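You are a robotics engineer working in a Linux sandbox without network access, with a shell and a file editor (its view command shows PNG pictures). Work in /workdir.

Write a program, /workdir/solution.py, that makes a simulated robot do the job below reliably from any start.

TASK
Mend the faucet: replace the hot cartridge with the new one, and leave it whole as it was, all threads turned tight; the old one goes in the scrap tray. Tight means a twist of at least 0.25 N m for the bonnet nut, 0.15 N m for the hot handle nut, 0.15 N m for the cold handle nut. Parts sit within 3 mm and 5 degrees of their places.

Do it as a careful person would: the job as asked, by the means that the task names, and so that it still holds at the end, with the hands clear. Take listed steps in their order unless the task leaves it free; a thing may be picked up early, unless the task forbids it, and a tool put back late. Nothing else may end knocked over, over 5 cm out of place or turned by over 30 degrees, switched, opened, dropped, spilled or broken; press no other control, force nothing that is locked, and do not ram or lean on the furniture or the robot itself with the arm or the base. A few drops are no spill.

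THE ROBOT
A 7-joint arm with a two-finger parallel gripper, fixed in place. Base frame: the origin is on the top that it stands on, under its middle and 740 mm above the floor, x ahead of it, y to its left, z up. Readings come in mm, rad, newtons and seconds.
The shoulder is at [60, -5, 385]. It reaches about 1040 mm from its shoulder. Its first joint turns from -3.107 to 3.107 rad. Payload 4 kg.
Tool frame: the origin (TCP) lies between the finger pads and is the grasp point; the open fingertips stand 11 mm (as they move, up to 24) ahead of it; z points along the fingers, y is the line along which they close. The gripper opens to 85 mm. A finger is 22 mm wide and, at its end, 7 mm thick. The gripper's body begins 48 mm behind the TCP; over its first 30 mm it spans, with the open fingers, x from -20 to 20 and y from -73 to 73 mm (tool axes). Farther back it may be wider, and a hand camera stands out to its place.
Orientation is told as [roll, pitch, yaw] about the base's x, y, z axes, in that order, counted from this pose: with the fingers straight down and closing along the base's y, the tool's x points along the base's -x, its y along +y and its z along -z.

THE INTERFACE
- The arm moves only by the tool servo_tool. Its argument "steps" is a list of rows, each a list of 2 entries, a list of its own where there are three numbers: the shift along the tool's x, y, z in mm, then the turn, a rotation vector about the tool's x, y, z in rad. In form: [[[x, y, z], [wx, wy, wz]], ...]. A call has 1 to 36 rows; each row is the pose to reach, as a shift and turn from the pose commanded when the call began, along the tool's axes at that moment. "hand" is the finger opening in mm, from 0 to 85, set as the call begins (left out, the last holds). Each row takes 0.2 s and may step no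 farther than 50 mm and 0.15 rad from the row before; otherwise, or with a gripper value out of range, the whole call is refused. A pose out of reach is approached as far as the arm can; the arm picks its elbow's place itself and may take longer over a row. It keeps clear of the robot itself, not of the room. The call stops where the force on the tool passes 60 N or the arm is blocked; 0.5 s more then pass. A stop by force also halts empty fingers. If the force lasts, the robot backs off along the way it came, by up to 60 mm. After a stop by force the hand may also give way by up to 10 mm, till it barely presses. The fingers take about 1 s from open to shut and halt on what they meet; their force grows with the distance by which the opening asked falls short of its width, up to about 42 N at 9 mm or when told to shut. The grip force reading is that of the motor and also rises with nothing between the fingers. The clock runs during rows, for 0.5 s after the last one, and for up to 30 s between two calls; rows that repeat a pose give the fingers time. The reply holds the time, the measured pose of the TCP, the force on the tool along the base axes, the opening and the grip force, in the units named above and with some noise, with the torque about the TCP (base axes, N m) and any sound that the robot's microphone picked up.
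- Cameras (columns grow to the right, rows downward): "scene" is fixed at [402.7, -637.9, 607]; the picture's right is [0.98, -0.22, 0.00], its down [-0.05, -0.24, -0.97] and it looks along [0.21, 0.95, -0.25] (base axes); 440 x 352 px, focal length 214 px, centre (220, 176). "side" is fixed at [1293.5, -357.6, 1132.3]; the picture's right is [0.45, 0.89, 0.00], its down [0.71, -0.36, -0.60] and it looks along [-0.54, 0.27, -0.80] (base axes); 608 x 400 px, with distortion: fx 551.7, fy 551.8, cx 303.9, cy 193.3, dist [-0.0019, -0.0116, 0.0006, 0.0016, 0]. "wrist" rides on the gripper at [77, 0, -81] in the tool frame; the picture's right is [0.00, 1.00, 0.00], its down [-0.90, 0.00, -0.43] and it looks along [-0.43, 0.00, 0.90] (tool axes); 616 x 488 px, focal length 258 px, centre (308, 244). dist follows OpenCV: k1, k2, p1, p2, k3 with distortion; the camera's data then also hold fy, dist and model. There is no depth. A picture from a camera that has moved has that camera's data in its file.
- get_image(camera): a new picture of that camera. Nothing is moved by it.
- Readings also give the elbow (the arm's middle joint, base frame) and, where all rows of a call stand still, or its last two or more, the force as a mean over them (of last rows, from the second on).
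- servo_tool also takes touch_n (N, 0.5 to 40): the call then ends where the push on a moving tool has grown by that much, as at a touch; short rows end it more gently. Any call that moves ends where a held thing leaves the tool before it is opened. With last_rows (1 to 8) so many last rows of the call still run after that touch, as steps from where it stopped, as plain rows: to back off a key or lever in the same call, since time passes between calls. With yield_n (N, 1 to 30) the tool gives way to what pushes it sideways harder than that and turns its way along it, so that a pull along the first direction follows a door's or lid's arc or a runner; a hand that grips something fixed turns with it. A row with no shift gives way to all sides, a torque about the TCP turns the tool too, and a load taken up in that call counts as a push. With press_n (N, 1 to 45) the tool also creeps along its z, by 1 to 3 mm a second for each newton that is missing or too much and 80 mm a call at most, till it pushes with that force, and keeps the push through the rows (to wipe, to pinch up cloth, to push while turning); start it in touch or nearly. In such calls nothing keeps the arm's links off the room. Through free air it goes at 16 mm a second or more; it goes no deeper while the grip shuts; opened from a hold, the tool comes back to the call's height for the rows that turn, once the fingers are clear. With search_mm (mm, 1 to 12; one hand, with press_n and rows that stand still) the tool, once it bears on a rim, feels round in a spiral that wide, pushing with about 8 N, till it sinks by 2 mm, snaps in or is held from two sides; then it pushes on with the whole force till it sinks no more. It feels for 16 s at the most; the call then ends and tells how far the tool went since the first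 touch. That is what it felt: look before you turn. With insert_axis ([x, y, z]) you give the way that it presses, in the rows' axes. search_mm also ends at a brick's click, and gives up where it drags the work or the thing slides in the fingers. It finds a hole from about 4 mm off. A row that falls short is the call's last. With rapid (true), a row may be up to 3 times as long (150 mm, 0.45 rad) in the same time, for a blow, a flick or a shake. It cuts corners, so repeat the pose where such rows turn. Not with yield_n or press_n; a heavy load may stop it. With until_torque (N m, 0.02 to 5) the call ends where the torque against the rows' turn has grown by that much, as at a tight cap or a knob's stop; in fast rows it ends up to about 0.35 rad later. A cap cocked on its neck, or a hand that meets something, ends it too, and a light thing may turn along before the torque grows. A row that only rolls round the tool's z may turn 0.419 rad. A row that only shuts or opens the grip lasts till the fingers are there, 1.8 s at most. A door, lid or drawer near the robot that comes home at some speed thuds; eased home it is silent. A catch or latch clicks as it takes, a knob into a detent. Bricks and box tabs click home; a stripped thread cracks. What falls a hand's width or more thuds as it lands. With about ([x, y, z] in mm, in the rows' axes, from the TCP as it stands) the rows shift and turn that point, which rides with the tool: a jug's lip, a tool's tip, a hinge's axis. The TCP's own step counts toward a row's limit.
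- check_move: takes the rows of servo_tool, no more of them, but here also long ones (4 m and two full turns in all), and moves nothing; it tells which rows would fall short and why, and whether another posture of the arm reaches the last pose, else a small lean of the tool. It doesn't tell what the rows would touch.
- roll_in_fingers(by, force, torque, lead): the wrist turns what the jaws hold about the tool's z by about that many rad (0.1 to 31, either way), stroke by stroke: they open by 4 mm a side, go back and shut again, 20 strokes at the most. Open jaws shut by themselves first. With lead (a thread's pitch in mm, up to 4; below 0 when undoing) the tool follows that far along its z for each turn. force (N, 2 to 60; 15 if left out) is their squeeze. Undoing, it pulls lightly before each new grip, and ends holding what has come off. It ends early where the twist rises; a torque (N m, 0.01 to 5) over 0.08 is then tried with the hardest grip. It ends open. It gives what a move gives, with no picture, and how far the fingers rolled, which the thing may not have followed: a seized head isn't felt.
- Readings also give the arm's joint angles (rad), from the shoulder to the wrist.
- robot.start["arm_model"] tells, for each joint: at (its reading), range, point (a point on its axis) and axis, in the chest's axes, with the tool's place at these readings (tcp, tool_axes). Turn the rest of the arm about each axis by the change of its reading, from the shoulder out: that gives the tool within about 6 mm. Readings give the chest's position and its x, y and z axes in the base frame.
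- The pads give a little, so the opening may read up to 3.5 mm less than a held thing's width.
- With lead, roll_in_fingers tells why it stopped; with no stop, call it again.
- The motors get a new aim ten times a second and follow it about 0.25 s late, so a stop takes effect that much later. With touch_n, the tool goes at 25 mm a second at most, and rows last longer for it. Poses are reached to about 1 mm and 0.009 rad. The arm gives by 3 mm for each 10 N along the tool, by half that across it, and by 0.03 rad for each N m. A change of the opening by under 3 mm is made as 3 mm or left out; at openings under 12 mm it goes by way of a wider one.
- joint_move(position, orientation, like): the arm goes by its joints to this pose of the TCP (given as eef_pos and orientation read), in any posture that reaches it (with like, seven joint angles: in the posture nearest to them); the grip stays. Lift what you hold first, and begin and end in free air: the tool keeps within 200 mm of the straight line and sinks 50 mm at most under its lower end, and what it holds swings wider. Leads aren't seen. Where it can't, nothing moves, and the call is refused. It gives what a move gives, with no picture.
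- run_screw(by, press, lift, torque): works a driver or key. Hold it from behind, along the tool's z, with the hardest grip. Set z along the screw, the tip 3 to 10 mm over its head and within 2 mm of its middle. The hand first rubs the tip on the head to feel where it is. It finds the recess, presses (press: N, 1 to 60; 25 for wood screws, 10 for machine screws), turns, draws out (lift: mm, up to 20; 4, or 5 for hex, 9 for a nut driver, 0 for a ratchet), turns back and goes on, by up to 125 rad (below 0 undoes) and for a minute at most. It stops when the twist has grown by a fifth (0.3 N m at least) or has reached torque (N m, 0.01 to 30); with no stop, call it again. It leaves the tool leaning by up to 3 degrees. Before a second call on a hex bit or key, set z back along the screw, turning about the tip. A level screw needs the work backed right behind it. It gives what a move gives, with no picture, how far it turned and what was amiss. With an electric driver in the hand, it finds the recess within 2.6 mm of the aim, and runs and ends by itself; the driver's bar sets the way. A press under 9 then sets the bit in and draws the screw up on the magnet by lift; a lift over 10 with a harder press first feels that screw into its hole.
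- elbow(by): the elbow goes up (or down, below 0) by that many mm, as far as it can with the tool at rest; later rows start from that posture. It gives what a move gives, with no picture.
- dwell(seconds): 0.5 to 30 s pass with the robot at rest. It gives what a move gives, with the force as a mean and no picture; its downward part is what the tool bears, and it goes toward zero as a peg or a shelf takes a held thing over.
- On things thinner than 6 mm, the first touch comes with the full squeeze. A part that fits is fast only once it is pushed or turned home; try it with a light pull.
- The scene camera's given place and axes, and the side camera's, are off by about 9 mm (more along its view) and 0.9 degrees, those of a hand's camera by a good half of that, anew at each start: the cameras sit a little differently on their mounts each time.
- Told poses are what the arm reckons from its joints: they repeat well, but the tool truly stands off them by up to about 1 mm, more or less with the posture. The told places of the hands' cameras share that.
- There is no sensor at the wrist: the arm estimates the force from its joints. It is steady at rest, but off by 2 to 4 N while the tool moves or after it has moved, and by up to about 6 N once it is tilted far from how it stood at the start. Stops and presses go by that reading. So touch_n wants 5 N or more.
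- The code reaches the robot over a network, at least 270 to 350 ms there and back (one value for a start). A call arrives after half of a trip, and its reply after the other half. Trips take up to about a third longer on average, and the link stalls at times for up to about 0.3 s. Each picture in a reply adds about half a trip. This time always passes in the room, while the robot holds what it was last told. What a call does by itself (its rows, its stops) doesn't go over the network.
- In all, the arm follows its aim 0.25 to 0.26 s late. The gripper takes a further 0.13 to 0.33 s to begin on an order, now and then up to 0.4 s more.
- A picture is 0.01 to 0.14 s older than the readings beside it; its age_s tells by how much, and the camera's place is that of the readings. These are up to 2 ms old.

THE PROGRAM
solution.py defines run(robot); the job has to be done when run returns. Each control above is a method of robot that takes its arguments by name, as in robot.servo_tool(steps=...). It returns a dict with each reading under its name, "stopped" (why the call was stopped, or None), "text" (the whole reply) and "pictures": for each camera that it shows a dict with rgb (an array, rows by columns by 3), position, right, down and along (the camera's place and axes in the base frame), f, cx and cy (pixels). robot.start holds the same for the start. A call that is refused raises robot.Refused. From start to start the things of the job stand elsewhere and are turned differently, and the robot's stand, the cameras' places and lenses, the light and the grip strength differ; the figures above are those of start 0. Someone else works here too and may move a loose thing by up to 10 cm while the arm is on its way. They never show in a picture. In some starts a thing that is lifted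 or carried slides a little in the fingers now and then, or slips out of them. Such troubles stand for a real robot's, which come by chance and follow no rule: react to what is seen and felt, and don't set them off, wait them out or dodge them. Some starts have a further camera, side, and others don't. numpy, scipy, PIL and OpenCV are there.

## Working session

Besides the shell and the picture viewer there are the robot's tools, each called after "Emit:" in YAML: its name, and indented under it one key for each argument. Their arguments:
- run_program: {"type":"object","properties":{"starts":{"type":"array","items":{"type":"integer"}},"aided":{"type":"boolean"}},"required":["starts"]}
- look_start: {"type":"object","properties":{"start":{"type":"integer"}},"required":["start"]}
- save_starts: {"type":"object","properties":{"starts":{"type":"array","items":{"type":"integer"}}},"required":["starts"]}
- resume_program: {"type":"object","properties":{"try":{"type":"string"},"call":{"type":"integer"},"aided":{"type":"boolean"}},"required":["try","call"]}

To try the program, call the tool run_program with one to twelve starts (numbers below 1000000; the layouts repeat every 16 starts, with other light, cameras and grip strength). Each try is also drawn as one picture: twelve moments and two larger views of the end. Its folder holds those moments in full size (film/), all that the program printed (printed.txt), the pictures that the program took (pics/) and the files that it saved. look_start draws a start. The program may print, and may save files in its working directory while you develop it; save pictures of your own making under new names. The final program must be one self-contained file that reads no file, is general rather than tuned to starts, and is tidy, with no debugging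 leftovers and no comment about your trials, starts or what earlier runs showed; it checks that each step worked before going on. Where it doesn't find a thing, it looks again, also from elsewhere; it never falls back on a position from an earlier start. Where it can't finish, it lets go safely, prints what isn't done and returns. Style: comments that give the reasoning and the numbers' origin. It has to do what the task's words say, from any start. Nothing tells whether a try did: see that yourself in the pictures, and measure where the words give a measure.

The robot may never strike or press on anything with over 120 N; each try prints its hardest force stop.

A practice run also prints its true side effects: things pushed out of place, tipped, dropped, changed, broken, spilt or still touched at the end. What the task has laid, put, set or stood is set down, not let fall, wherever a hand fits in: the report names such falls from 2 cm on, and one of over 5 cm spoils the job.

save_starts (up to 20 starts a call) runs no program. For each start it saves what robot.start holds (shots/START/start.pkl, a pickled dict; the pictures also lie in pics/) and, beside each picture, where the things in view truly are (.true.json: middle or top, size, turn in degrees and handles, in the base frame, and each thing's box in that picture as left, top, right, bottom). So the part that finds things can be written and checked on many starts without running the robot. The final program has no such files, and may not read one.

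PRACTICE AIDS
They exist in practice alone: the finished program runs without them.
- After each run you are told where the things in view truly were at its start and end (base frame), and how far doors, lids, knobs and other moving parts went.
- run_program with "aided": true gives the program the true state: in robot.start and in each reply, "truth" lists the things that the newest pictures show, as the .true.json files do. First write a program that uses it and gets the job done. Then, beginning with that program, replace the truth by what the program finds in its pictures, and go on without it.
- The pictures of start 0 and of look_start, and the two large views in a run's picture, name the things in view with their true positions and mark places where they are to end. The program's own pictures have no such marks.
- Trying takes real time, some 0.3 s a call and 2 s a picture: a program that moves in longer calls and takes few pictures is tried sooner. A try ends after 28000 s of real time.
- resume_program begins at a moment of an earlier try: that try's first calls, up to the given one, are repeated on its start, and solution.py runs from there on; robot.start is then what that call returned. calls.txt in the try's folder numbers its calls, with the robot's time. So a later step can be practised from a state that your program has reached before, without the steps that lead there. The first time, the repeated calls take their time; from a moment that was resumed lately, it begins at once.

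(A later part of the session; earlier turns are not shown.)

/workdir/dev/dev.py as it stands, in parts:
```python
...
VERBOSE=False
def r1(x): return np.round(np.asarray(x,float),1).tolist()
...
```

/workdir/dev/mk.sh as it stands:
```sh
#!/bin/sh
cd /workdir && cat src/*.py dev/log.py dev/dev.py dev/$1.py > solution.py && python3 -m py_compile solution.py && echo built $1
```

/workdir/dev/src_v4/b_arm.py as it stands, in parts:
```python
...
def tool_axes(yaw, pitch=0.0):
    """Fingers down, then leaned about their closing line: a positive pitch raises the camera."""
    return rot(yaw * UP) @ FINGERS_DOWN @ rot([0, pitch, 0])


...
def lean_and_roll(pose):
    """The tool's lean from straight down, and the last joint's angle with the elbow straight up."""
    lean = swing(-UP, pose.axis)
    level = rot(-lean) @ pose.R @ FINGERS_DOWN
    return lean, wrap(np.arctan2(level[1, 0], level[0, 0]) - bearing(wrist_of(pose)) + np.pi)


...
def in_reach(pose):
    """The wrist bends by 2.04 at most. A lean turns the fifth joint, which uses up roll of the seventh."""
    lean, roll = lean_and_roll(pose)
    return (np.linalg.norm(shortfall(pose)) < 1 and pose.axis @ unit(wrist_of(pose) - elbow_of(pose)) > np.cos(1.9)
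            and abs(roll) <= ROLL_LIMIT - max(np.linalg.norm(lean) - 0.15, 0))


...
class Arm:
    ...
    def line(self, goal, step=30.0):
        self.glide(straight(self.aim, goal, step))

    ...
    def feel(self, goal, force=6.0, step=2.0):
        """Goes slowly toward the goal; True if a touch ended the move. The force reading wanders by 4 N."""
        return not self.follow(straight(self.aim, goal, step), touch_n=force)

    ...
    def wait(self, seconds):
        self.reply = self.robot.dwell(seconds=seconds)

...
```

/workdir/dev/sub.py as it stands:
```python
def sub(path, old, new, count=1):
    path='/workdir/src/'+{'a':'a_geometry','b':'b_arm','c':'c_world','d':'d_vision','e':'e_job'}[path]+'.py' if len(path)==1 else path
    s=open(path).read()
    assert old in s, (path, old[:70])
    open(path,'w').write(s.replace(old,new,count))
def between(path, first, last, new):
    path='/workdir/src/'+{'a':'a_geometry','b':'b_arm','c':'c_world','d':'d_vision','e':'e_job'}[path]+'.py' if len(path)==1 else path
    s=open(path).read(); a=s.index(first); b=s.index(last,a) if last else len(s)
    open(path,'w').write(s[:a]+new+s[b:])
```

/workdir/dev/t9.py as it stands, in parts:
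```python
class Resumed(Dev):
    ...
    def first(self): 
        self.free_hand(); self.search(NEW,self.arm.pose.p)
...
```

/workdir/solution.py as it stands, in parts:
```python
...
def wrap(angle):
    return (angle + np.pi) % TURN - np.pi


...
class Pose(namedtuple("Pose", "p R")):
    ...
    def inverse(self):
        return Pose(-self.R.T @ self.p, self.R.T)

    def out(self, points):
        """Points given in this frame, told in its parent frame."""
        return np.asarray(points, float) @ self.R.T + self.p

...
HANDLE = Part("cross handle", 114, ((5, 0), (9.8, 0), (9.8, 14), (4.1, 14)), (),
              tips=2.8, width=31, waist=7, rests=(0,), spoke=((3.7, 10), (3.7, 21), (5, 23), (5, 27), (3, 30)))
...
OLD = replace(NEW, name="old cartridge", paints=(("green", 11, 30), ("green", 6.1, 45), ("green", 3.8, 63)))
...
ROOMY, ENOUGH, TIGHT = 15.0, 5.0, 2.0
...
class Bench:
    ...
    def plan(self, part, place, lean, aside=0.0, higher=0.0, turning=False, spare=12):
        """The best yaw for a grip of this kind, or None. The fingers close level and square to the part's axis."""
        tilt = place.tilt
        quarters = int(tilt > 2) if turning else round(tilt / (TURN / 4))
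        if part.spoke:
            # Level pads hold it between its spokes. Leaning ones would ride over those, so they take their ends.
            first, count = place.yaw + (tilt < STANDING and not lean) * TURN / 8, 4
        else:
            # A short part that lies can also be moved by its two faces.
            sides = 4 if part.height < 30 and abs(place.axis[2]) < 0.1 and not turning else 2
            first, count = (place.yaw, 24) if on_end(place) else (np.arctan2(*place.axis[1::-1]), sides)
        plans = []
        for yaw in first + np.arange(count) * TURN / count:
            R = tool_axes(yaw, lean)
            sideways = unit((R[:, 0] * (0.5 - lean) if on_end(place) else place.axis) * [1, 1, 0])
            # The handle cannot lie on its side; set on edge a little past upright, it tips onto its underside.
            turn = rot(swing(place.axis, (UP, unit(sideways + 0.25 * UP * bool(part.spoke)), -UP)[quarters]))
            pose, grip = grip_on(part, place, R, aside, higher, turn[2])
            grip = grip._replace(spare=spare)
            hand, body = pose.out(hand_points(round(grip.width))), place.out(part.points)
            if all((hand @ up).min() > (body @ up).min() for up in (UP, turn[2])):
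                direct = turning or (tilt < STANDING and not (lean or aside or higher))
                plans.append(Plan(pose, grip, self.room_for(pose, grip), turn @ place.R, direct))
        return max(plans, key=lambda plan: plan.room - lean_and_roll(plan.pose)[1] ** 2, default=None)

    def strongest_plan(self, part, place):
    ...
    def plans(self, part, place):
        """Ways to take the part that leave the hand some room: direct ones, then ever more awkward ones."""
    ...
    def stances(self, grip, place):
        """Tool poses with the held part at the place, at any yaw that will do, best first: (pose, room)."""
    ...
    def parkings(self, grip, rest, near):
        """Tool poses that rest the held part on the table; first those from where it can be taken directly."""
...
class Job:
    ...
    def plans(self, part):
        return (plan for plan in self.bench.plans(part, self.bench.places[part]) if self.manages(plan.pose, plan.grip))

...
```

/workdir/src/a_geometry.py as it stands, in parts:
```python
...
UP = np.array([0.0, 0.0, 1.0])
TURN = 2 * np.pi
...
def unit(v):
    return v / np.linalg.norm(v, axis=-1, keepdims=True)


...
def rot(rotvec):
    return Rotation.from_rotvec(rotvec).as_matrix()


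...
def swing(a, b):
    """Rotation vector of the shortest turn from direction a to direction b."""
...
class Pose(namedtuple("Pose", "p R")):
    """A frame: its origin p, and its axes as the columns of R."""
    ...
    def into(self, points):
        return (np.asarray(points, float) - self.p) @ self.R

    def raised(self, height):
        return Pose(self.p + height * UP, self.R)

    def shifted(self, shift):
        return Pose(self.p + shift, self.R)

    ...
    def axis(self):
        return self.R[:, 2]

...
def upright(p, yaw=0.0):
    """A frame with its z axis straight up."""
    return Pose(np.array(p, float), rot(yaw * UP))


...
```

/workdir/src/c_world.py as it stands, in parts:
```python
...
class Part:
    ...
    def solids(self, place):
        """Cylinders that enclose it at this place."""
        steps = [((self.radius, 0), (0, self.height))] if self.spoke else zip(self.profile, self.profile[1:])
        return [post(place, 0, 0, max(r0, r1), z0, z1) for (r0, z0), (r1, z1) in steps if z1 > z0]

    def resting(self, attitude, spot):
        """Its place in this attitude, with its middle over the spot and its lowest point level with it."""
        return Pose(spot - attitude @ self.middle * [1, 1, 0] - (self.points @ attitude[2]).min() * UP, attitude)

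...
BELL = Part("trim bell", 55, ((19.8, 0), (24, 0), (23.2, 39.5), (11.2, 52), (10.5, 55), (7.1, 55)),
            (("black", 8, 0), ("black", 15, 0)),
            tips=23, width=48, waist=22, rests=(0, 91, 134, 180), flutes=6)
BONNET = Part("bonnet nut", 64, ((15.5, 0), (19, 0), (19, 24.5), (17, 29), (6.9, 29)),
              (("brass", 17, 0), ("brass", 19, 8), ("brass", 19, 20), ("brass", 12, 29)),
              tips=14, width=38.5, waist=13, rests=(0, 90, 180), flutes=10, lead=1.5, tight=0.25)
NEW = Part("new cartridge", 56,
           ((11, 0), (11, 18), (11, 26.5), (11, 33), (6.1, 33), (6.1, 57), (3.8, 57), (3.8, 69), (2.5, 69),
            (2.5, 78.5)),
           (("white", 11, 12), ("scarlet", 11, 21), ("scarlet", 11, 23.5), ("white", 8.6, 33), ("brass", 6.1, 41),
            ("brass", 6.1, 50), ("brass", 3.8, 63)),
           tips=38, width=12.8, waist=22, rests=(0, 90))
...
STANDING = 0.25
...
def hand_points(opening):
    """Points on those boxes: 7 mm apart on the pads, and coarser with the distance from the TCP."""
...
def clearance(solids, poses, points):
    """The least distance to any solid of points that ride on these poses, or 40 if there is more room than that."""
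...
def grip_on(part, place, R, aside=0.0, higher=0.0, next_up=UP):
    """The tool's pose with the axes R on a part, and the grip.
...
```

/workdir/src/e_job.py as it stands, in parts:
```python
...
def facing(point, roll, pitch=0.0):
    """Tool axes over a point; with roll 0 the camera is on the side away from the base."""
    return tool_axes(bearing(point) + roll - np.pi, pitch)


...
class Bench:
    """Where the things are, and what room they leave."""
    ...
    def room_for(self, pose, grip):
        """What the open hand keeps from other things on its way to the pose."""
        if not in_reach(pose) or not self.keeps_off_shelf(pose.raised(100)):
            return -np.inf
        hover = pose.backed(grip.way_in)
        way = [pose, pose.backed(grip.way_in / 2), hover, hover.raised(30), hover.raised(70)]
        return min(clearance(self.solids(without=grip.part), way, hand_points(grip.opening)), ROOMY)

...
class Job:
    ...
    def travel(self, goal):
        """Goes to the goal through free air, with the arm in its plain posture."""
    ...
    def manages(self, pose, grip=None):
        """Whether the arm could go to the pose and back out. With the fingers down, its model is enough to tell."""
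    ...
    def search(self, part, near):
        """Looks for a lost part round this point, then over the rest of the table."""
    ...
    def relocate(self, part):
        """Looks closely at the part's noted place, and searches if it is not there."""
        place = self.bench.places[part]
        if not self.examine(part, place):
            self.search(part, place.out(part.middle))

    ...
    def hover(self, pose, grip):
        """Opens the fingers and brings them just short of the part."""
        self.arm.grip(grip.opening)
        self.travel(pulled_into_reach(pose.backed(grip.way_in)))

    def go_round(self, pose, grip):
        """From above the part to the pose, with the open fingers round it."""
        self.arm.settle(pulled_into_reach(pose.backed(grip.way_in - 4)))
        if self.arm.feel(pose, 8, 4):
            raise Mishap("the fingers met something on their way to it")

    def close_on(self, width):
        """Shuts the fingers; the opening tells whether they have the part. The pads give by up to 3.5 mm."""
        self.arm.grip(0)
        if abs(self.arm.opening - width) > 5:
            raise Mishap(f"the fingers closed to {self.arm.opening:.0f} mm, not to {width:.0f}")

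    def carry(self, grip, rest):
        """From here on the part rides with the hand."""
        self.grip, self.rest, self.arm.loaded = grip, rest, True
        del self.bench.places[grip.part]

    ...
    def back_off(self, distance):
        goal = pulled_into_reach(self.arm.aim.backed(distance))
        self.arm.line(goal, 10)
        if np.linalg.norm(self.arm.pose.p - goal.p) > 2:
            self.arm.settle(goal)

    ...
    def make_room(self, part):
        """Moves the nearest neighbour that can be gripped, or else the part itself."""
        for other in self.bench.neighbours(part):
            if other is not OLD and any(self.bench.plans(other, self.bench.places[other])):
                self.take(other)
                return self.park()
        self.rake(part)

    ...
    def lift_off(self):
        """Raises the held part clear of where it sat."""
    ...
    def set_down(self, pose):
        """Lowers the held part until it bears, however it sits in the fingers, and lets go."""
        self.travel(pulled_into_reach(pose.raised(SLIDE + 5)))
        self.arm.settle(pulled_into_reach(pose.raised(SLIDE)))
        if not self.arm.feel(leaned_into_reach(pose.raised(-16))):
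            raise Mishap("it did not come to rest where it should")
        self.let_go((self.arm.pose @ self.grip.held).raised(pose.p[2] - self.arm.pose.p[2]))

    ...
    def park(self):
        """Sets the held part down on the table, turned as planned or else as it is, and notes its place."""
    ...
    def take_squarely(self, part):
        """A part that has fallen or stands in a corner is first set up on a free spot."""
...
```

Emit:
run_program:
  starts: [108,109,110,111,112,113,114,121]

```text
start 108: the program ran to its end; ended at 904 s after 376 calls; force stops 0; side effects: none; picture: runs/045_start108/film.png
truly, at the start (base frame, mm): new cartridge middle [807.0, 15.0, 40.0], turned -129.0 degrees; trim bell middle [449.0, 40.0, 83.0], turned 0.0 degrees; cross handle middle [449.0, 40.0, 121.0], turned 0.0 degrees; trim bell middle [651.0, 40.0, 83.0], turned 0.0 degrees; cross handle middle [651.0, 40.0, 121.0], turned 0.0 degrees; hot handle nut middle [449.0, 40.0, 135.0], turned 0.0 degrees; cold handle nut middle [651.0, 40.0, 135.0], turned 0.0 degrees; scrap tray inside top [872.0, 134.0, 4.0], turned -25.0 degrees; leaflet middle [472.0, 316.0, 133.0], turned 5.0 degrees
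truly, at the end (base frame, mm): new cartridge middle [450.0, 40.0, 95.0], turned -129.0 degrees; trim bell middle [449.0, 40.0, 83.0], turned 0.0 degrees; cross handle middle [450.0, 40.0, 121.0], turned -1.0 degrees; trim bell middle [651.0, 40.0, 83.0], turned 0.0 degrees; cross handle middle [651.0, 40.0, 121.0], turned 0.0 degrees; hot handle nut middle [449.0, 40.0, 135.0], turned -15.0 degrees; cold handle nut middle [651.0, 40.0, 135.0], turned -2.0 degrees; hot cartridge middle [829.0, 126.0, 44.0], turned 1.0 degrees; scrap tray inside top [872.0, 134.0, 4.0], turned -25.0 degrees; scrap tray middle [872.0, 134.0, 14.0], turned -25.0 degrees; leaflet middle [472.0, 316.0, 133.0], turned 5.0 degrees
The faucet is mended.

start 109: the program ran to its end; ended at 916 s after 366 calls; force stops 0; side effects: none; picture: runs/045_start109/film.png
truly, at the start (base frame, mm): new cartridge middle [777.0, -176.0, 40.0], turned 97.0 degrees; trim bell middle [499.0, -60.0, 83.0], turned 0.0 degrees; cross handle middle [499.0, -60.0, 121.0], turned 0.0 degrees; trim bell middle [701.0, -60.0, 83.0], turned 0.0 degrees; cross handle middle [701.0, -60.0, 121.0], turned 0.0 degrees; hot handle nut middle [499.0, -60.0, 135.0], turned 0.0 degrees; cold handle nut middle [701.0, -60.0, 135.0], turned 0.0 degrees; scrap tray inside top [848.0, 26.0, 4.0], turned -69.0 degrees; leaflet middle [457.0, 281.0, 133.0], turned 6.0 degrees
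truly, at the end (base frame, mm): new cartridge middle [499.0, -60.0, 95.0], turned 142.0 degrees; trim bell middle [499.0, -61.0, 83.0], turned 30.0 degrees; cross handle middle [499.0, -60.0, 121.0], turned 0.0 degrees; trim bell middle [701.0, -60.0, 83.0], turned 0.0 degrees; cross handle middle [701.0, -60.0, 121.0], turned 0.0 degrees; hot handle nut middle [499.0, -60.0, 135.0], turned -36.0 degrees; cold handle nut middle [701.0, -60.0, 135.0], turned -3.0 degrees; hot cartridge middle [834.0, 41.0, 44.0], turned 0.0 degrees; scrap tray inside top [848.0, 26.0, 4.0], turned -69.0 degrees; scrap tray middle [848.0, 26.0, 14.0], turned -69.0 degrees
The faucet is mended.

start 110: the program ran to its end; ended at 881 s after 374 calls; force stops 0; side effects: none; picture: runs/045_start110/film.png
truly, at the start (base frame, mm): new cartridge middle [789.0, -155.0, 40.0], turned -132.0 degrees; trim bell middle [399.0, -60.0, 83.0], turned 0.0 degrees; cross handle middle [399.0, -60.0, 121.0], turned 0.0 degrees; trim bell middle [601.0, -60.0, 83.0], turned 0.0 degrees; cross handle middle [601.0, -60.0, 121.0], turned 0.0 degrees; hot handle nut middle [399.0, -60.0, 135.0], turned 0.0 degrees; cold handle nut middle [601.0, -60.0, 135.0], turned 0.0 degrees; scrap tray inside top [793.0, 104.0, 4.0], turned -22.0 degrees; leaflet middle [439.0, 260.0, 133.0], turned -19.0 degrees
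truly, at the end (base frame, mm): new cartridge middle [400.0, -60.0, 95.0], turned -132.0 degrees; trim bell middle [399.0, -60.0, 83.0], turned 0.0 degrees; cross handle middle [399.0, -60.0, 121.0], turned -1.0 degrees; trim bell middle [601.0, -60.0, 83.0], turned 0.0 degrees; cross handle middle [601.0, -60.0, 121.0], turned 0.0 degrees; hot handle nut middle [399.0, -60.0, 135.0], turned -50.0 degrees; cold handle nut middle [601.0, -60.0, 135.0], turned -1.0 degrees; hot cartridge middle [777.0, 110.0, 44.0], turned 0.0 degrees; scrap tray inside top [793.0, 104.0, 4.0], turned -22.0 degrees; scrap tray middle [793.0, 104.0, 14.0], turned -22.0 degrees; leaflet middle [439.0, 260.0, 133.0], turned -19.0 degrees
The faucet is mended.

start 111: the program ran to its end; ended at 907 s after 374 calls; force stops 0; side effects: none; picture: runs/045_start111/film.png
truly, at the start (base frame, mm): new cartridge middle [828.0, -96.0, 40.0], turned -131.0 degrees; trim bell middle [399.0, -10.0, 83.0], turned 0.0 degrees; cross handle middle [399.0, -10.0, 121.0], turned 0.0 degrees; trim bell middle [601.0, -10.0, 83.0], turned 0.0 degrees; cross handle middle [601.0, -10.0, 121.0], turned 0.0 degrees; hot handle nut middle [399.0, -10.0, 135.0], turned 0.0 degrees; cold handle nut middle [601.0, -10.0, 135.0], turned 0.0 degrees; scrap tray inside top [760.0, 91.0, 4.0], turned 172.0 degrees; leaflet middle [416.0, 238.0, 133.0], turned 8.0 degrees
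truly, at the end (base frame, mm): new cartridge middle [400.0, -10.0, 95.0], turned -130.0 degrees; trim bell middle [399.0, -11.0, 83.0], turned 0.0 degrees; cross handle middle [400.0, -10.0, 121.0], turned 0.0 degrees; trim bell middle [601.0, -10.0, 83.0], turned 0.0 degrees; cross handle middle [601.0, -10.0, 121.0], turned 0.0 degrees; hot handle nut middle [399.0, -10.0, 135.0], turned -22.0 degrees; cold handle nut middle [601.0, -10.0, 135.0], turned -3.0 degrees; hot cartridge middle [761.0, 93.0, 44.0], turned 0.0 degrees; scrap tray inside top [760.0, 91.0, 4.0], turned 172.0 degrees; scrap tray middle [760.0, 91.0, 14.0], turned 172.0 degrees; leaflet middle [416.0, 238.0, 133.0], turned 8.0 degrees
The faucet is mended.

start 112: the program ran to its end; ended at 1121 s after 467 calls; force stops 0; side effects: none; picture: runs/045_start112/film.png
truly, at the start (base frame, mm): new cartridge middle [747.0, 84.0, 40.0], turned 94.0 degrees; trim bell middle [449.0, 40.0, 83.0], turned 0.0 degrees; cross handle middle [449.0, 40.0, 121.0], turned 0.0 degrees; trim bell middle [651.0, 40.0, 83.0], turned 0.0 degrees; cross handle middle [651.0, 40.0, 121.0], turned 0.0 degrees; hot handle nut middle [449.0, 40.0, 135.0], turned 0.0 degrees; cold handle nut middle [651.0, 40.0, 135.0], turned 0.0 degrees; scrap tray inside top [894.0, 72.0, 4.0], turned 15.0 degrees
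truly, at the end (base frame, mm): new cartridge middle [449.0, 40.0, 95.0], turned 94.0 degrees; trim bell middle [449.0, 40.0, 83.0], turned 0.0 degrees; cross handle middle [449.0, 40.0, 121.0], turned -1.0 degrees; trim bell middle [651.0, 40.0, 83.0], turned 0.0 degrees; cross handle middle [651.0, 40.0, 121.0], turned 0.0 degrees; hot handle nut middle [449.0, 40.0, 135.0], turned 178.0 degrees; cold handle nut middle [651.0, 40.0, 135.0], turned -2.0 degrees; hot cartridge middle [879.0, 66.0, 44.0], turned 0.0 degrees; scrap tray inside top [894.0, 72.0, 4.0], turned 15.0 degrees; scrap tray middle [894.0, 72.0, 14.0], turned 15.0 degrees
While fitting the handle nut: it slipped out of the fingers.
The faucet is mended.

start 113: the program ran to its end; ended at 970 s after 471 calls; force stops 0; side effects: none; picture: runs/045_start113/film.png
truly, at the start (base frame, mm): new cartridge middle [786.0, -204.0, 40.0], turned -87.0 degrees; trim bell middle [449.0, -110.0, 83.0], turned 0.0 degrees; cross handle middle [449.0, -110.0, 121.0], turned 0.0 degrees; trim bell middle [651.0, -110.0, 83.0], turned 0.0 degrees; cross handle middle [651.0, -110.0, 121.0], turned 0.0 degrees; hot handle nut middle [449.0, -110.0, 135.0], turned 0.0 degrees; cold handle nut middle [651.0, -110.0, 135.0], turned 0.0 degrees; scrap tray inside top [828.0, 33.0, 4.0], turned 7.0 degrees; leaflet middle [468.0, 242.0, 133.0], turned 18.0 degrees
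truly, at the end (base frame, mm): new cartridge middle [449.0, -111.0, 95.0], turned -82.0 degrees; trim bell middle [449.0, -110.0, 83.0], turned -31.0 degrees; cross handle middle [449.0, -110.0, 121.0], turned 0.0 degrees; trim bell middle [651.0, -110.0, 83.0], turned 0.0 degrees; cross handle middle [651.0, -110.0, 121.0], turned 0.0 degrees; hot handle nut middle [449.0, -110.0, 135.0], turned -34.0 degrees; cold handle nut middle [651.0, -110.0, 135.0], turned -6.0 degrees; hot cartridge middle [791.0, 33.0, 44.0], turned 0.0 degrees; scrap tray inside top [828.0, 33.0, 4.0], turned 7.0 degrees; scrap tray middle [828.0, 33.0, 14.0], turned 7.0 degrees
While taking off the trim bell: it slipped out of the fingers.
The faucet is mended.

start 114: the program ran to its end; ended at 825 s after 353 calls; force stops 0; side effects: none; picture: runs/045_start114/film.png
truly, at the start (base frame, mm): new cartridge middle [679.0, -39.0, 40.0], turned -18.0 degrees; trim bell middle [399.0, 40.0, 83.0], turned 0.0 degrees; cross handle middle [399.0, 40.0, 121.0], turned 0.0 degrees; trim bell middle [601.0, 40.0, 83.0], turned 0.0 degrees; cross handle middle [601.0, 40.0, 121.0], turned 0.0 degrees; hot handle nut middle [399.0, 40.0, 135.0], turned 0.0 degrees; cold handle nut middle [601.0, 40.0, 135.0], turned 0.0 degrees; scrap tray inside top [820.0, 87.0, 4.0], turned -32.0 degrees
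truly, at the end (base frame, mm): new cartridge middle [399.0, 40.0, 95.0], turned -17.0 degrees; trim bell middle [399.0, 39.0, 83.0], turned 15.0 degrees; cross handle middle [399.0, 40.0, 121.0], turned 0.0 degrees; trim bell middle [601.0, 40.0, 83.0], turned 0.0 degrees; cross handle middle [601.0, 40.0, 121.0], turned 0.0 degrees; hot handle nut middle [399.0, 40.0, 135.0], turned -44.0 degrees; cold handle nut middle [601.0, 40.0, 135.0], turned -2.0 degrees; hot cartridge middle [784.0, 93.0, 44.0], turned 0.0 degrees; scrap tray inside top [820.0, 87.0, 4.0], turned -32.0 degrees; scrap tray middle [820.0, 87.0, 14.0], turned -32.0 degrees
The faucet is mended.

start 121: the program ran to its end; ended at 1015 s after 466 calls; force stops 0; side effects: none; picture: runs/045_start121/film.png
truly, at the start (base frame, mm): new cartridge middle [398.0, 254.0, 40.0], turned 173.0 degrees; trim bell middle [395.0, 169.0, 83.0], turned 45.0 degrees; cross handle middle [395.0, 169.0, 121.0], turned 45.0 degrees; trim bell middle [538.0, 312.0, 83.0], turned 45.0 degrees; cross handle middle [538.0, 312.0, 121.0], turned 45.0 degrees; hot handle nut middle [395.0, 169.0, 135.0], turned 45.0 degrees; cold handle nut middle [538.0, 312.0, 135.0], turned 45.0 degrees; scrap tray inside top [714.0, 430.0, 4.0], turned 74.0 degrees; leaflet middle [277.0, 392.0, 133.0], turned 45.0 degrees; scrap tray middle [714.0, 430.0, 14.0], turned 74.0 degrees
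truly, at the end (base frame, mm): new cartridge middle [396.0, 169.0, 95.0], turned -142.0 degrees; trim bell middle [396.0, 169.0, 83.0], turned 40.0 degrees; cross handle middle [395.0, 170.0, 121.0], turned 44.0 degrees; trim bell middle [538.0, 312.0, 83.0], turned 45.0 degrees; cross handle middle [538.0, 312.0, 121.0], turned 45.0 degrees; hot handle nut middle [395.0, 169.0, 135.0], turned 23.0 degrees; cold handle nut middle [538.0, 312.0, 135.0], turned 38.0 degrees; hot cartridge middle [704.0, 436.0, 44.0], turned 43.0 degrees; scrap tray inside top [714.0, 430.0, 4.0], turned 74.0 degrees; leaflet middle [277.0, 392.0, 133.0], turned 45.0 degrees; scrap tray middle [714.0, 430.0, 14.0], turned 74.0 degrees
The faucet is mended.
```

```bash
cd /workdir; cat dev/py; dev/py <<'E'
F=upright([499,-60,0]); b=Bench(F); b.places={BONNET:b.seats[BONNET],NEW:b.seats[NEW]}
seat=b.seats[BELL]
for k in range(24):
    yaw=k*TURN/24
    pose,grip=grip_on(BELL,seat,tool_axes(yaw))
    print(round(np.degrees(yaw)), round(lean_and_roll(pose)[1],2), round(b.room_for(pose,grip),1), end=' | ')
E
```

```text
#!/bin/sh
# runs python code from stdin with lib loaded
cd /workdir && rm -f /tmp/a.png && (echo "exec(open('/workdir/dev/lib.py').read())"; cat) > /tmp/_s.py && python3 /tmp/_s.py "$@"
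0 -3.01 -inf | 15 -2.74 -inf | 30 -2.48 15.0 | 45 -2.22 15.0 | 60 -1.96 15.0 | 75 -1.7 15.0 | 90 -1.43 15.0 | 105 -1.17 15.0 | 120 -0.91 15.0 | 135 -0.65 5.1 | 150 -0.39 5.1 | 165 -0.13 5.1 | 180 0.14 5.1 | 195 0.4 5.1 | 210 0.66 15.0 | 225 0.92 15.0 | 240 1.18 15.0 | 255 1.44 15.0 | 270 1.71 15.0 | 285 1.97 15.0 | 300 2.23 15.0 | 315 2.49 15.0 | 330 2.75 -inf | 345 3.02 -inf | 
```

View /workdir/runs/045_start109/film.png

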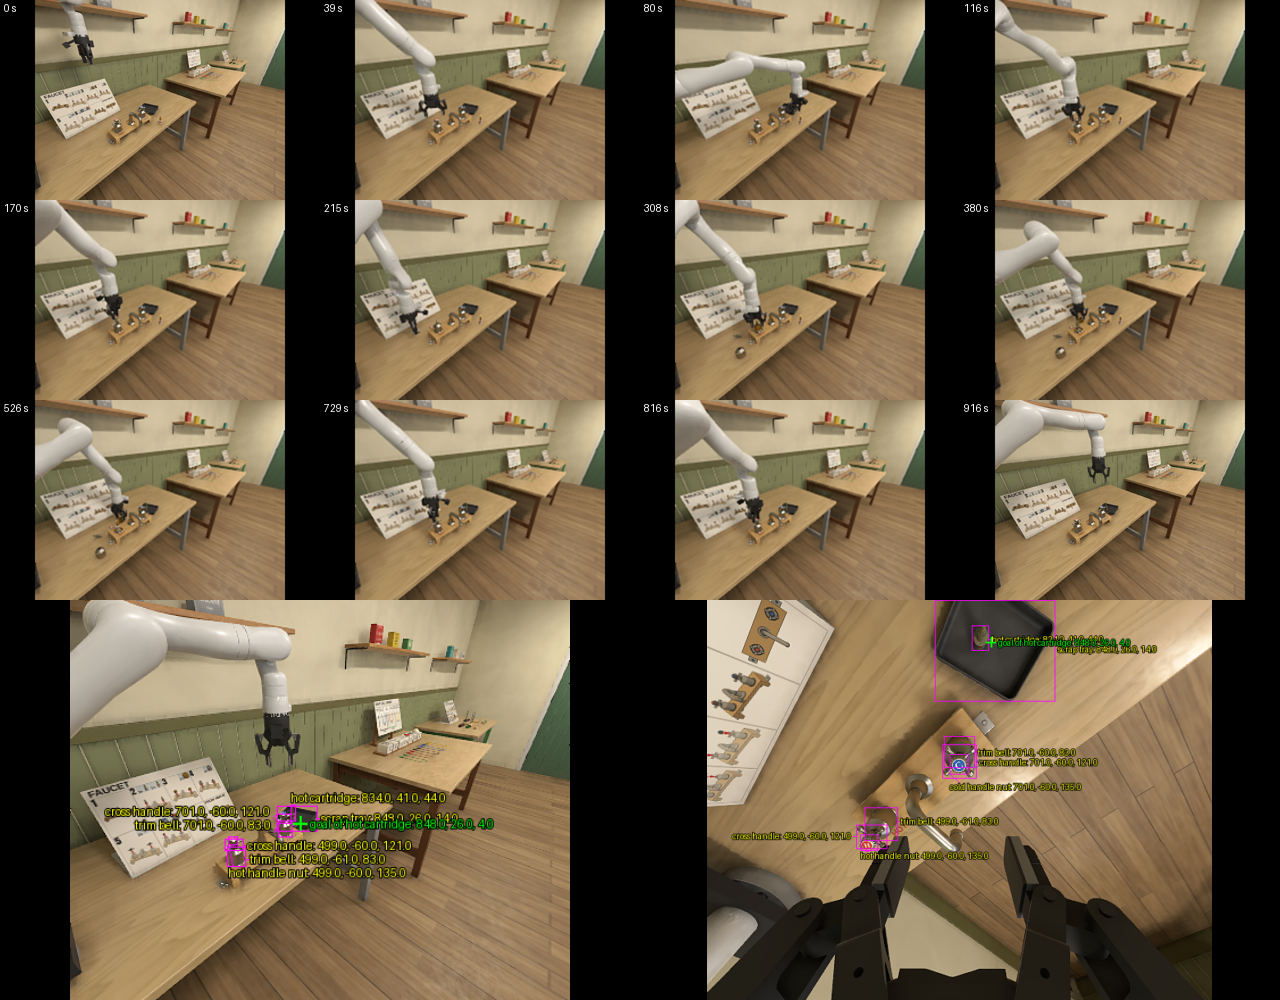

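```bash
cd /workdir; cp solution.py dev/final_v2.py; rm -rf dev/src_v5; cp -r src dev/src_v5; cat dev/sub.py; python3 - <<'E'
exec(open('/workdir/dev/sub.py').read())
sub('e','''        return max(plans, key=lambda plan: plan.room - lean_and_roll(plan.pose)[1] ** 2, default=None)
''','''        return max(plans, key=self.merit, default=None)

    def merit(self, plan):
        """Enough room comes first. The handle and the bell also need it where they go back, turned as they were."""
        grip, room_at_seat = plan.grip, 0
        if grip.part in (HANDLE, BELL) and plan.direct:
            room_at_seat = max(self.room_for(self.seats[grip.part] @ grip.held.inverse(), grip), 0)
        return min(plan.room, ENOUGH), plan.room + room_at_seat / 2 - lean_and_roll(plan.pose)[1] ** 2
''')
E
dev/py <<'E'
import time
for F in (upright([499,-60,0]),upright([395,169,0],np.pi/4),upright([399,40,0])):
  b=Bench(F); b.table_edge=-158; b.tray=upright(F.out([380,80,0]))
  for part in (BELL,HANDLE):
    b.places={p:b.seats[p] for p in (BONNET,OLD,BELL)+((HANDLE,) if part is HANDLE else ())}
    t=time.time()
    plan=next(b.plans(part,b.seats[part])); del b.places[part]
    pose=next(b.parkings(plan.grip,plan.rest,plan.pose.p)); place=pose@plan.grip.held; b.places[part]=place
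    p2=next(b.plans(part,place)); del b.places[part]
    pose2,room=b.stances(p2.grip,b.seats[part])[0]
    print(part.name,round(lean_and_roll(plan.pose)[1],2),round(lean_and_roll(p2.pose)[1],2),p2.room,round(np.degrees(wrap((pose2@p2.grip.held).yaw-F.yaw)),1),room,round(time.time()-t,2))
E
```

```text
def sub(path, old, new, count=1):
    path='/workdir/src/'+{'a':'a_geometry','b':'b_arm','c':'c_world','d':'d_vision','e':'e_job'}[path]+'.py' if len(path)==1 else path
    s=open(path).read()
    assert old in s, (path, old[:70])
    open(path,'w').write(s.replace(old,new,count))
def between(path, first, last, new):
    path='/workdir/src/'+{'a':'a_geometry','b':'b_arm','c':'c_world','d':'d_vision','e':'e_job'}[path]+'.py' if len(path)==1 else path
    s=open(path).read(); a=s.index(first); b=s.index(last,a) if last else len(s)
    open(path,'w').write(s[:a]+new+s[b:])
trim bell 0.66 0.65 15.0 0.0 15.0 0.61
cross handle -0.65 -1.18 15.0 0.0 13.842115502385372 0.22
trim bell -0.73 0.78 15.0 0.0 15.0 0.59
cross handle -0.47 -1.05 15.0 0.0 13.842115502385374 0.19
trim bell 0.41 0.35 15.0 0.0 15.0 0.62
cross handle 0.67 0.61 15.0 0.0 13.842115502385369 0.18
```

```bash
cd /workdir; python3 - <<'E'
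exec(open('/workdir/dev/sub.py').read())
between('e','''        return max(plans, key=self.merit, default=None)
''','''    def strongest_plan''','''        return max(plans, key=lambda plan: self.merit(plan, part in (HANDLE, BELL) and tilt < STANDING), default=None)

    def merit(self, plan, keeps_yaw):
        """Enough room comes first. A part that goes back turned as it was needs room for this grip on its seat too."""
        pose, grip, room = plan[:3]
        at_seat = self.room_for(self.seats[grip.part] @ grip.held.inverse(), grip) if keeps_yaw else 0
        return min(room, ENOUGH), room + max(at_seat, 0) / 2 - lean_and_roll(pose)[1] ** 2

''')
E
awk 'length>120{print FILENAME": "FNR}' src/*.py; cat dev/dev.py dev/t5.py dev/t9.py; cat dev/falls.py | head -40
```

```text
NAMES={NUT:'hot handle nut',HANDLE:'cross handle',BELL:'trim bell',BONNET:'bonnet nut',OLD:'hot cartridge',NEW:'new cartridge'}
import time as _time
VERBOSE=False
def r1(x): return np.round(np.asarray(x,float),1).tolist()
LAST=[None]
_refine=refine
def refine(views,part,*a,**k):
    LAST[0]=_refine(views,part,*a,**k); return LAST[0]
class LogBench(Bench):
    def identify(self,views,part,guesses):
        LAST[0]=fit=super().identify(views,part,guesses)
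        if fit.place: LOG[-1].setdefault('fits',[]).append((part.name,len(views),tuple(fit.place),*fit[1:]))
        self.last=fit
        return fit
    def loosen(self,*a):
        self.loose=super().loosen(*a); return self.loose
Bench=LogBench
class Dev(Job):
    def __init__(self,robot):
        super().__init__(robot); JOB.append(self)
    def truth(self,part,near):
        c=[t for t in self.arm.robot.truth or [] if t['name']==NAMES[part]]
        return min(c,key=lambda t:np.linalg.norm(np.array(t['centre'])-near)) if c else None
    def say(self,tag,part,place,always=False,extra=''):
        mid=place.out(part.middle); t=self.truth(part,mid); tilt=round(np.degrees(place.tilt))
        LOG[-1].setdefault('notes',[]).append((tag,part.name,tuple(place),extra))
        if t is None:
            if always: print(' ',self.arm.robot.n,tag,part.name,np.round(mid).tolist(),'t',tilt,extra)
        elif always or VERBOSE or np.linalg.norm(t['centre']-mid)>2.5 or abs(t['tilt']-tilt)>3:
            print(' ',self.arm.robot.n,tag,part.name,'off',np.round(t['centre']-mid).tolist(),'t',t['tilt'],'vs',tilt,extra)
    def look(self):
        v=super().look()
        LOG[-1].update(places={p.name:tuple(x) for p,x in self.bench.places.items()} if self.bench else {},
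                       grip=(self.grip.part.name,tuple(self.grip.held),self.grip.width) if self.grip else None)
        return v
    def look_round(self,point,distance):
        views=super().look_round(point,distance); LOG[-1]['round']=(self.lost.name,point,distance); return views
    lost=NEW
    def search(self,part,near):
        self.lost=part; super().search(part,near)
    def track(self,part):
        n=self.arm.robot.n; ok=super().track(part); f=self.bench.last
        if ok: self.say('track',part,self.bench.places[part],f.agreement<0.33,f'{f.agreement:.2f} shown {f.shown:.2f}')
        else: print(' ',n+1,'TRACK LOST',part.name,[round(float(x),2) for x in LOG[n]['fits'][0][3:]])
        return ok
    def examine(self,part,guess):
        self.lost=part; self.bench.loose=None; ok=super().examine(part,guess); f=self.bench.loose or self.bench.last
        self.say('examine' if ok else 'EXAMINE NO',part,self.bench.places.get(part,f.place or guess),not ok or f.agreement<0.33,f'{f.agreement:.2f} {f.score:.0f}')
        return ok
    def put_on(self,part):
        super().put_on(part)
        gap=(self.arm.pose@self.grip.held).p[2]-part.seat-part.lead*4-15*(part is NEW)
        if abs(gap)>2: print(' ',self.arm.robot.n,'on',part.name,round(gap,1))
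    def check_grip(self):
        try: super().check_grip()
        finally:
            place=self.arm.pose@self.grip.held; d=(LAST[0].place.p-place.p)@self.arm.pose.R[:,0]
            self.say('in hand',self.grip.part,place,abs(d)>0.7 or LAST[0].agreement<0.3,f'moved {d:.1f} {LAST[0].agreement:.2f}')
    def persist(self,*a):
        try: return super().persist(*a)
        except Failure: raise
        except Exception:
            import traceback; traceback.print_exc(); raise
    def rake(self,part):
        place=self.bench.places[part]; t=self.truth(part,place.p); super().rake(part)
        if t:
            g=self.bench.places[part].p-place.p; u=self.truth(part,place.p); d=np.array(u['centre'])-t['centre'] if u else np.zeros(3)
            print(' ',self.arm.robot.n,'rake',part.name,t['tilt'],'want',round(np.linalg.norm(g)),'gain',round(d@unit(g)),'of',round(np.linalg.norm(d)))
    def make_room(self,part):
        print(' ',self.arm.robot.n,'make room',part.name,np.round(self.bench.faucet.into(self.bench.places[part].out(part.middle))).tolist()); super().make_room(part)
    def park(self):
        t0=(self.arm.aim@self.grip.held).tilt
        if t0>0.2: print(' ',self.arm.robot.n,'park',self.grip.part.name,round(np.degrees(t0)),'->',round(np.degrees(Pose(0,self.rest).tilt)))
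        super().park()
JOB=[]; _run=run; Job=Dev
def run(robot):
    try: _run(Logged(robot))
    finally:
        print('calls',JOB[-1].arm.robot.n,'cpu',round(_time.process_time())); dump(JOB[-1])

class Resumed(Dev):
    def __init__(self,robot):
        super().__init__(robot)
        restore(self,{BELL:upright([406,40,0]),HANDLE:upright([276,167,0],np.radians(76)),BONNET:upright([326,-51,0]),NUT:upright([326,33,0]),OLD:upright([704,437,4])})
    def first(self): 
        self.free_hand(); self.search(NEW,self.arm.pose.p)
    def steps(self): return [('x',self.first)]+super().steps()[6:7]
Job=Resumed; VERBOSE=True
RUNS=['030_start48','030_start49','029_start2','030_start51','028_start4','030_start53','030_start54','030_start55','030_start56','022_start9','022_start10','025_start11','029_start12','028_start13','030_start62','030_start63']
def benches():
    if os.path.exists('/tmp/benches.pkl'): data=pickle.load(open('/tmp/benches.pkl','rb'))
    else:
        data=[]
        for r in RUNS:
            d=pickle.load(open(f'/workdir/runs/{r}/log.pkl','rb'))
            pl=next(e['places'] for e in d['log'] if e.get('places') and len(e['places'])==6 and e['places']['bonnet nut'][0][2]<30)
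            d.pop('log'); d['places']=pl; data.append(d)
        pickle.dump(data,open('/tmp/benches.pkl','wb'))
    out=[]
    for d in data:
        b=Bench(Pose(*d['faucet'])); b.tray=Pose(*d['tray']); b.leaflet=d['leaflet'] and Pose(*d['leaflet']); b.table_edge=d['edge']
        b.places={PARTS[k]:Pose(*v) for k,v in d['places'].items()}; out.append(b)
    return out
def fall(b,part,rng):
    solids=b.solids(without=part)
    while True:
        goal=b.faucet.into(b.places[part].p); p=b.faucet.out(goal*rng.uniform(0.3,1)*[1,1,0]+[*rng.normal(0,25,2),0])
        tilt=rng.choice([0,90,90,180] if part in (NUT,BELL,BONNET) else [0] if part is HANDLE else [90])
        a=rng.uniform(0,TURN); way=vec(np.cos(a),np.sin(a),0)
        R=rot((a+np.pi/2+rng.normal(0,0.5)+np.pi*rng.integers(2))*UP)@rot([0,np.radians(tilt),0])
        place=part.resting(R,p)
        if clearance(solids,[place],part.points)<1 or deck_board(b.faucet).distance(p+45*UP)<0: continue
        for _ in range(int(rng.exponential(120 if tilt==90 else 35)/2)):
            nxt=place.shifted(2*way)
            if clearance(solids,[nxt],part.points)<0.5:
                for _ in range(int(rng.exponential(4))):
                    place=place.shifted(-2*way)
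                break
            place=nxt
        if b.faucet.into(place.out(part.middle))[1]<b.table_edge: return None
        return place
def clearance(solids, poses, points):
    cloud = np.vstack([pose.out(points) for pose in poses])
    c=np.array([s.pose.out([0,0,s.height/2]) for s in solids]); r=np.array([np.hypot(np.hypot(*s.half)+s.radius,s.height/2) for s in solids])
    lb=np.sqrt(np.maximum(((cloud**2).sum(1)[:,None]-2*cloud@c.T).min(0)+(c**2).sum(1),0))-r
    best=np.inf
    for i in np.argsort(lb):
        if lb[i]>=min(best,40): return min(best,lb[i])
```

```bash
cd /workdir; cat > dev/t11.py <<'E'
class Pinch(Dev):
    def lay(self):
        b=self.bench; place=b.places[NEW]
        plan=b.plan(NEW,place,-0.5,0,-10)
        self.hover(plan.pose,plan.grip); self.go_round(plan.pose,plan.grip); self.close_on(plan.grip.width)
        side=unit(plan.pose.R[:,0]*[1,1,0]); rest=rot(swing(UP,side))@place.R
        self.carry(plan.grip,rest); self.lift_off()
        spot=b.faucet.out([60,105,0]); place=NEW.resting(rest,spot)
        opts=[p for p,room in b.stances(self.grip,place) if room>5 and self.manages(p,self.grip)]
        pose=max(opts,key=lambda p:abs((p@self.grip.held).axis@b.faucet.R[:,1]))
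        self.set_down(pose); self.relocate(NEW)
        print('lies',r1(b.faucet.into(b.places[NEW].out([[0,0,0],[0,0,78]]))))
    def push(self):
        b=self.bench; ends=b.places[NEW].out([[0,0,0],[0,0,78]]); ys=b.faucet.into(ends)[:,1]
        far=ends[ys.argmax()]; way=unit((ends[ys.argmin()]-far)*[1,1,0]); tips=far*[1,1,0]-16*way+5*UP
        for roll in np.arange(-2,2.1,0.25):
            R=facing(tips,roll,0); pose=Pose(tips-24*R[:,2],R); d=(ys.max()-OUT)+16-8
            if abs(R[:,0]@way)<0.2 and in_reach(pose) and clearance(b.solids(without=NEW),[pose,pose.shifted(way*d)],hand_points(0))>0: break
        else: print('no room to push'); 
        self.arm.grip(0); self.travel(pose.raised(40)); self.arm.feel(pose); self.arm.feel(pose.shifted(way*d),15,4); self.arm.line(self.arm.aim.shifted(-way*15)); self.back_off(40)
        b.places[NEW]=b.places[NEW].shifted(way*(d-8)); self.arm.grip(60); self.relocate(NEW)
        print('lies',r1(b.faucet.into(b.places[NEW].out([[0,0,0],[0,0,78]]))))
    def force(self):
        b=self.bench; all_=b.strokes
        b.strokes=lambda part,place:(s for s in all_(part,place) if s[3])
        for _ in range(2):
            self.make_room(NEW); self.relocate(NEW)
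            print('lies',r1(b.faucet.into(b.places[NEW].out([[0,0,0],[0,0,78]]))))
            if any(self.plans(NEW)): break
        del b.strokes
    def stand(self,part):
        self.take_squarely(part); self.park()
    def steps(self): return super().steps()[:1]+[('lay',self.lay),('push',self.push),('force',self.force),('stand',self.stand,NEW)]
OUT=78
Job=Pinch; VERBOSE=True
E
dev/mk.sh t11
```

```text
built t11
```

Emit:
run_program:
  starts: [1]
  aided: true

```text
start 1: the program ran to its end; ended at 159 s after 81 calls; force stops 0; side effects: none; picture: runs/046_start1/film.png
truly, at the start (base frame, mm): new cartridge middle [786.0, -204.0, 40.0], turned -87.0 degrees; trim bell middle [449.0, -110.0, 83.0], turned 0.0 degrees; cross handle middle [449.0, -110.0, 121.0], turned 0.0 degrees; trim bell middle [651.0, -110.0, 83.0], turned 0.0 degrees; cross handle middle [651.0, -110.0, 121.0], turned 0.0 degrees; hot handle nut middle [449.0, -110.0, 135.0], turned 0.0 degrees; cold handle nut middle [651.0, -110.0, 135.0], turned 0.0 degrees; scrap tray inside top [828.0, 33.0, 4.0], turned 7.0 degrees; leaflet middle [468.0, 242.0, 133.0], turned 18.0 degrees
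truly, at the end (base frame, mm): new cartridge middle [679.0, 7.0, 40.0], turned -117.0 degrees; trim bell middle [449.0, -110.0, 83.0], turned 0.0 degrees; cross handle middle [449.0, -110.0, 121.0], turned 0.0 degrees; trim bell middle [651.0, -110.0, 83.0], turned 0.0 degrees; cross handle middle [651.0, -110.0, 121.0], turned 0.0 degrees; hot handle nut middle [449.0, -110.0, 135.0], turned 0.0 degrees; cold handle nut middle [651.0, -110.0, 135.0], turned 0.0 degrees; scrap tray inside top [828.0, 33.0, 4.0], turned 7.0 degrees; scrap tray middle [828.0, 33.0, 14.0], turned 7.0 degrees; leaflet middle [468.0, 242.0, 133.0], turned 18.0 degrees
  40 examine new cartridge off [-0.0, 0.0, 1.0] t 0 vs 0 0.52 364
Traceback (most recent call last):
  File "solution.py", line 2176, in persist
    try: return super().persist(*a)
                ~~~~~~~~~~~~~~~^^^^
  File "solution.py", line 2050, in persist
    return step(*parts)
  File "solution.py", line 2205, in lay
    pose=max(opts,key=lambda p:abs((p@self.grip.held).axis@b.faucet.R[:,1]))
ValueError: max() iterable argument is empty
Stopped: max() iterable argument is empty. Not done: lay, push, force, stand.
  79 examine new cartridge off [-0.0, 0.0, 1.0] t 0 vs 0 0.54 365
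calls 81 cpu 19
```

```bash
cd /workdir; python3 - <<'E'
exec(open('/workdir/dev/sub.py').read())
between('/workdir/dev/t11.py','''        spot=b.faucet.out([60,105,0])''','''        print('lies',''','''        self.park(); place=b.places[NEW]
        plan=b.plan(NEW,place,0)
        self.hover(plan.pose,plan.grip); self.go_round(plan.pose,plan.grip); self.close_on(plan.grip.width)
        self.carry(plan.grip,place.R); self.lift_off()
        place=NEW.resting(place.R,b.faucet.out([50,125,0]))
        opts=[p for p,room in b.stances(self.grip,place) if room>3]
        pose=max(opts,key=lambda p:SIGN*((p@self.grip.held).axis@b.faucet.R[:,1]))
        self.set_down(pose); self.relocate(NEW)
''')
sub('/workdir/dev/t11.py','OUT=78','OUT=90; SIGN=1')
E
dev/mk.sh t11
```

```text
built t11
```

Emit:
run_program:
  starts: [1]
  aided: true

```text
start 1: the program ran to its end; ended at 214 s after 109 calls; force stops 0; side effects: none; picture: runs/047_start1/film.png
truly, at the start (base frame, mm): new cartridge middle [786.0, -204.0, 40.0], turned -87.0 degrees; trim bell middle [449.0, -110.0, 83.0], turned 0.0 degrees; cross handle middle [449.0, -110.0, 121.0], turned 0.0 degrees; trim bell middle [651.0, -110.0, 83.0], turned 0.0 degrees; cross handle middle [651.0, -110.0, 121.0], turned 0.0 degrees; hot handle nut middle [449.0, -110.0, 135.0], turned 0.0 degrees; cold handle nut middle [651.0, -110.0, 135.0], turned 0.0 degrees; scrap tray inside top [828.0, 33.0, 4.0], turned 7.0 degrees; leaflet middle [468.0, 242.0, 133.0], turned 18.0 degrees
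truly, at the end (base frame, mm): new cartridge middle [499.0, 15.0, 40.0], turned -117.0 degrees; trim bell middle [449.0, -110.0, 83.0], turned 0.0 degrees; cross handle middle [449.0, -110.0, 121.0], turned 0.0 degrees; trim bell middle [651.0, -110.0, 83.0], turned 0.0 degrees; cross handle middle [651.0, -110.0, 121.0], turned 0.0 degrees; hot handle nut middle [449.0, -110.0, 135.0], turned 0.0 degrees; cold handle nut middle [651.0, -110.0, 135.0], turned 0.0 degrees; scrap tray inside top [828.0, 33.0, 4.0], turned 7.0 degrees; leaflet middle [468.0, 242.0, 133.0], turned 18.0 degrees
  40 examine new cartridge off [-0.0, 0.0, 1.0] t 0 vs 0 0.54 382
  77 examine new cartridge off [0.0, 0.0, 1.0] t 0 vs 0 0.53 351
  106 examine new cartridge off [-1.0, 0.0, 1.0] t 0 vs 0 0.56 381
lies [[50.5, 124.7, 0.0], [50.5, 124.7, 78.0]]
solution.py:44: RuntimeWarning: invalid value encountered in divide
  return v / np.linalg.norm(v, axis=-1, keepdims=True)
no room to push
Traceback (most recent call last):
  File "solution.py", line 2176, in persist
    try: return super().persist(*a)
                ~~~~~~~~~~~~~~~^^^^
  File "solution.py", line 2050, in persist
    return step(*parts)
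  File "solution.py", line 2219, in push
    self.arm.grip(0); self.travel(pose.raised(40)); self.arm.feel(pose); self.arm.feel(pose.shifted(way*d),15,4); self.arm.line(self.arm.aim.shifted(-way*15)); self.back_off(40)
                      ~~~~~~~~~~~^^^^^^^^^^^^^^^^^
  File "solution.py", line 1529, in travel
    self.arm.glide(self.route(goal))
                   ~~~~~~~~~~^^^^^^
  File "solution.py", line 1522, in route
    return self.bench.route(self.arm.aim, goal, points, self.arm.roll)
           ~~~~~~~~~~~~~~~~^^^^^^^^^^^^^^^^^^^^^^^^^^^^^^^^^^^^^^^^^^^
  File "solution.py", line 1284, in route
    across = [a] + sweep(a, b, 22, roll)
                   ~~~~~^^^^^^^^^^^^^^^^
  File "solution.py", line 232, in sweep
    count = int(max(1.2 * np.linalg.norm(b.p - a.p) / step, angle / 0.12)) + 1
            ~~~^^^^^^^^^^^^^^^^^^^^^^^^^^^^^^^^^^^^^^^^^^^^^^^^^^^^^^^^^^^
ValueError: cannot convert float NaN to integer
Stopped: cannot convert float NaN to integer. Not done: push, force, stand.
calls 109 cpu 21
```

```bash
cd /workdir; python3 - <<'E'
exec(open('/workdir/dev/sub.py').read())
sub('/workdir/dev/t11.py','''        self.park(); place=b.places[NEW]
''','''        spot=b.faucet.out([40,140,45]); R=facing(spot,0,0.35); self.travel(Pose(spot,R))
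        self.arm.loaded=False; self.grip=None; self.arm.grip(50); self.arm.line(self.arm.aim.raised(40)); self.arm.wait(2); self.search(NEW,spot); place=b.places[NEW]
''')
E
dev/mk.sh t11
```

```text
built t11
```

Emit:
run_program:
  starts: [1]
  aided: true

```text
start 1: the program ran to its end; ended at 471 s after 237 calls; force stops 0; side effects: none; picture: runs/048_start1/film.png
truly, at the start (base frame, mm): new cartridge middle [786.0, -204.0, 40.0], turned -87.0 degrees; trim bell middle [449.0, -110.0, 83.0], turned 0.0 degrees; cross handle middle [449.0, -110.0, 121.0], turned 0.0 degrees; trim bell middle [651.0, -110.0, 83.0], turned 0.0 degrees; cross handle middle [651.0, -110.0, 121.0], turned 0.0 degrees; hot handle nut middle [449.0, -110.0, 135.0], turned 0.0 degrees; cold handle nut middle [651.0, -110.0, 135.0], turned 0.0 degrees; scrap tray inside top [828.0, 33.0, 4.0], turned 7.0 degrees; leaflet middle [468.0, 242.0, 133.0], turned 18.0 degrees
truly, at the end (base frame, mm): new cartridge middle [440.0, 51.0, 40.0], turned 19.0 degrees; trim bell middle [449.0, -110.0, 83.0], turned 0.0 degrees; cross handle middle [449.0, -110.0, 121.0], turned 0.0 degrees; trim bell middle [651.0, -110.0, 83.0], turned 0.0 degrees; cross handle middle [651.0, -110.0, 121.0], turned 0.0 degrees; hot handle nut middle [449.0, -110.0, 135.0], turned 0.0 degrees; cold handle nut middle [651.0, -110.0, 135.0], turned 0.0 degrees; scrap tray inside top [828.0, 33.0, 4.0], turned 7.0 degrees; leaflet middle [468.0, 242.0, 133.0], turned 18.0 degrees
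  40 examine new cartridge off [-0.0, 0.0, 1.0] t 0 vs 0 0.55 388
  88 examine new cartridge off [0.0, 0.0, -0.0] t 90 vs 90 0.50 420
  119 examine new cartridge off [-1.0, -1.0, -0.0] t 90 vs 90 0.47 405
lies [[19.4, 101.0, 11.0], [80.0, 150.1, 11.0]]
  145 examine new cartridge off [-1.0, -0.0, -0.0] t 90 vs 90 0.50 432
lies [[-30.0, 62.2, 11.0], [31.4, 110.3, 11.0]]
  145 make room new cartridge [1.0, 86.0, 11.0]
  154 rake new cartridge 90 want 45 gain 69 of 70
  166 examine new cartridge off [-2.0, -0.0, -0.0] t 90 vs 90 0.49 451
lies [[-52.0, 155.5, 11.0], [26.0, 155.5, 11.0]]
  177 examine new cartridge off [-1.0, -0.0, -0.0] t 90 vs 90 0.53 464
  189 park new cartridge 90 -> 0
  216 examine new cartridge off [-0.0, -0.0, 1.0] t 0 vs 0 0.57 394
  222 track new cartridge off [-0.0, -0.0, 1.0] t 0 vs 0 0.54 shown 1.00
  235 track new cartridge off [0.0, 0.0, 1.0] t 0 vs 0 0.53 shown 1.00
The faucet is mended.
calls 237 cpu 44
```

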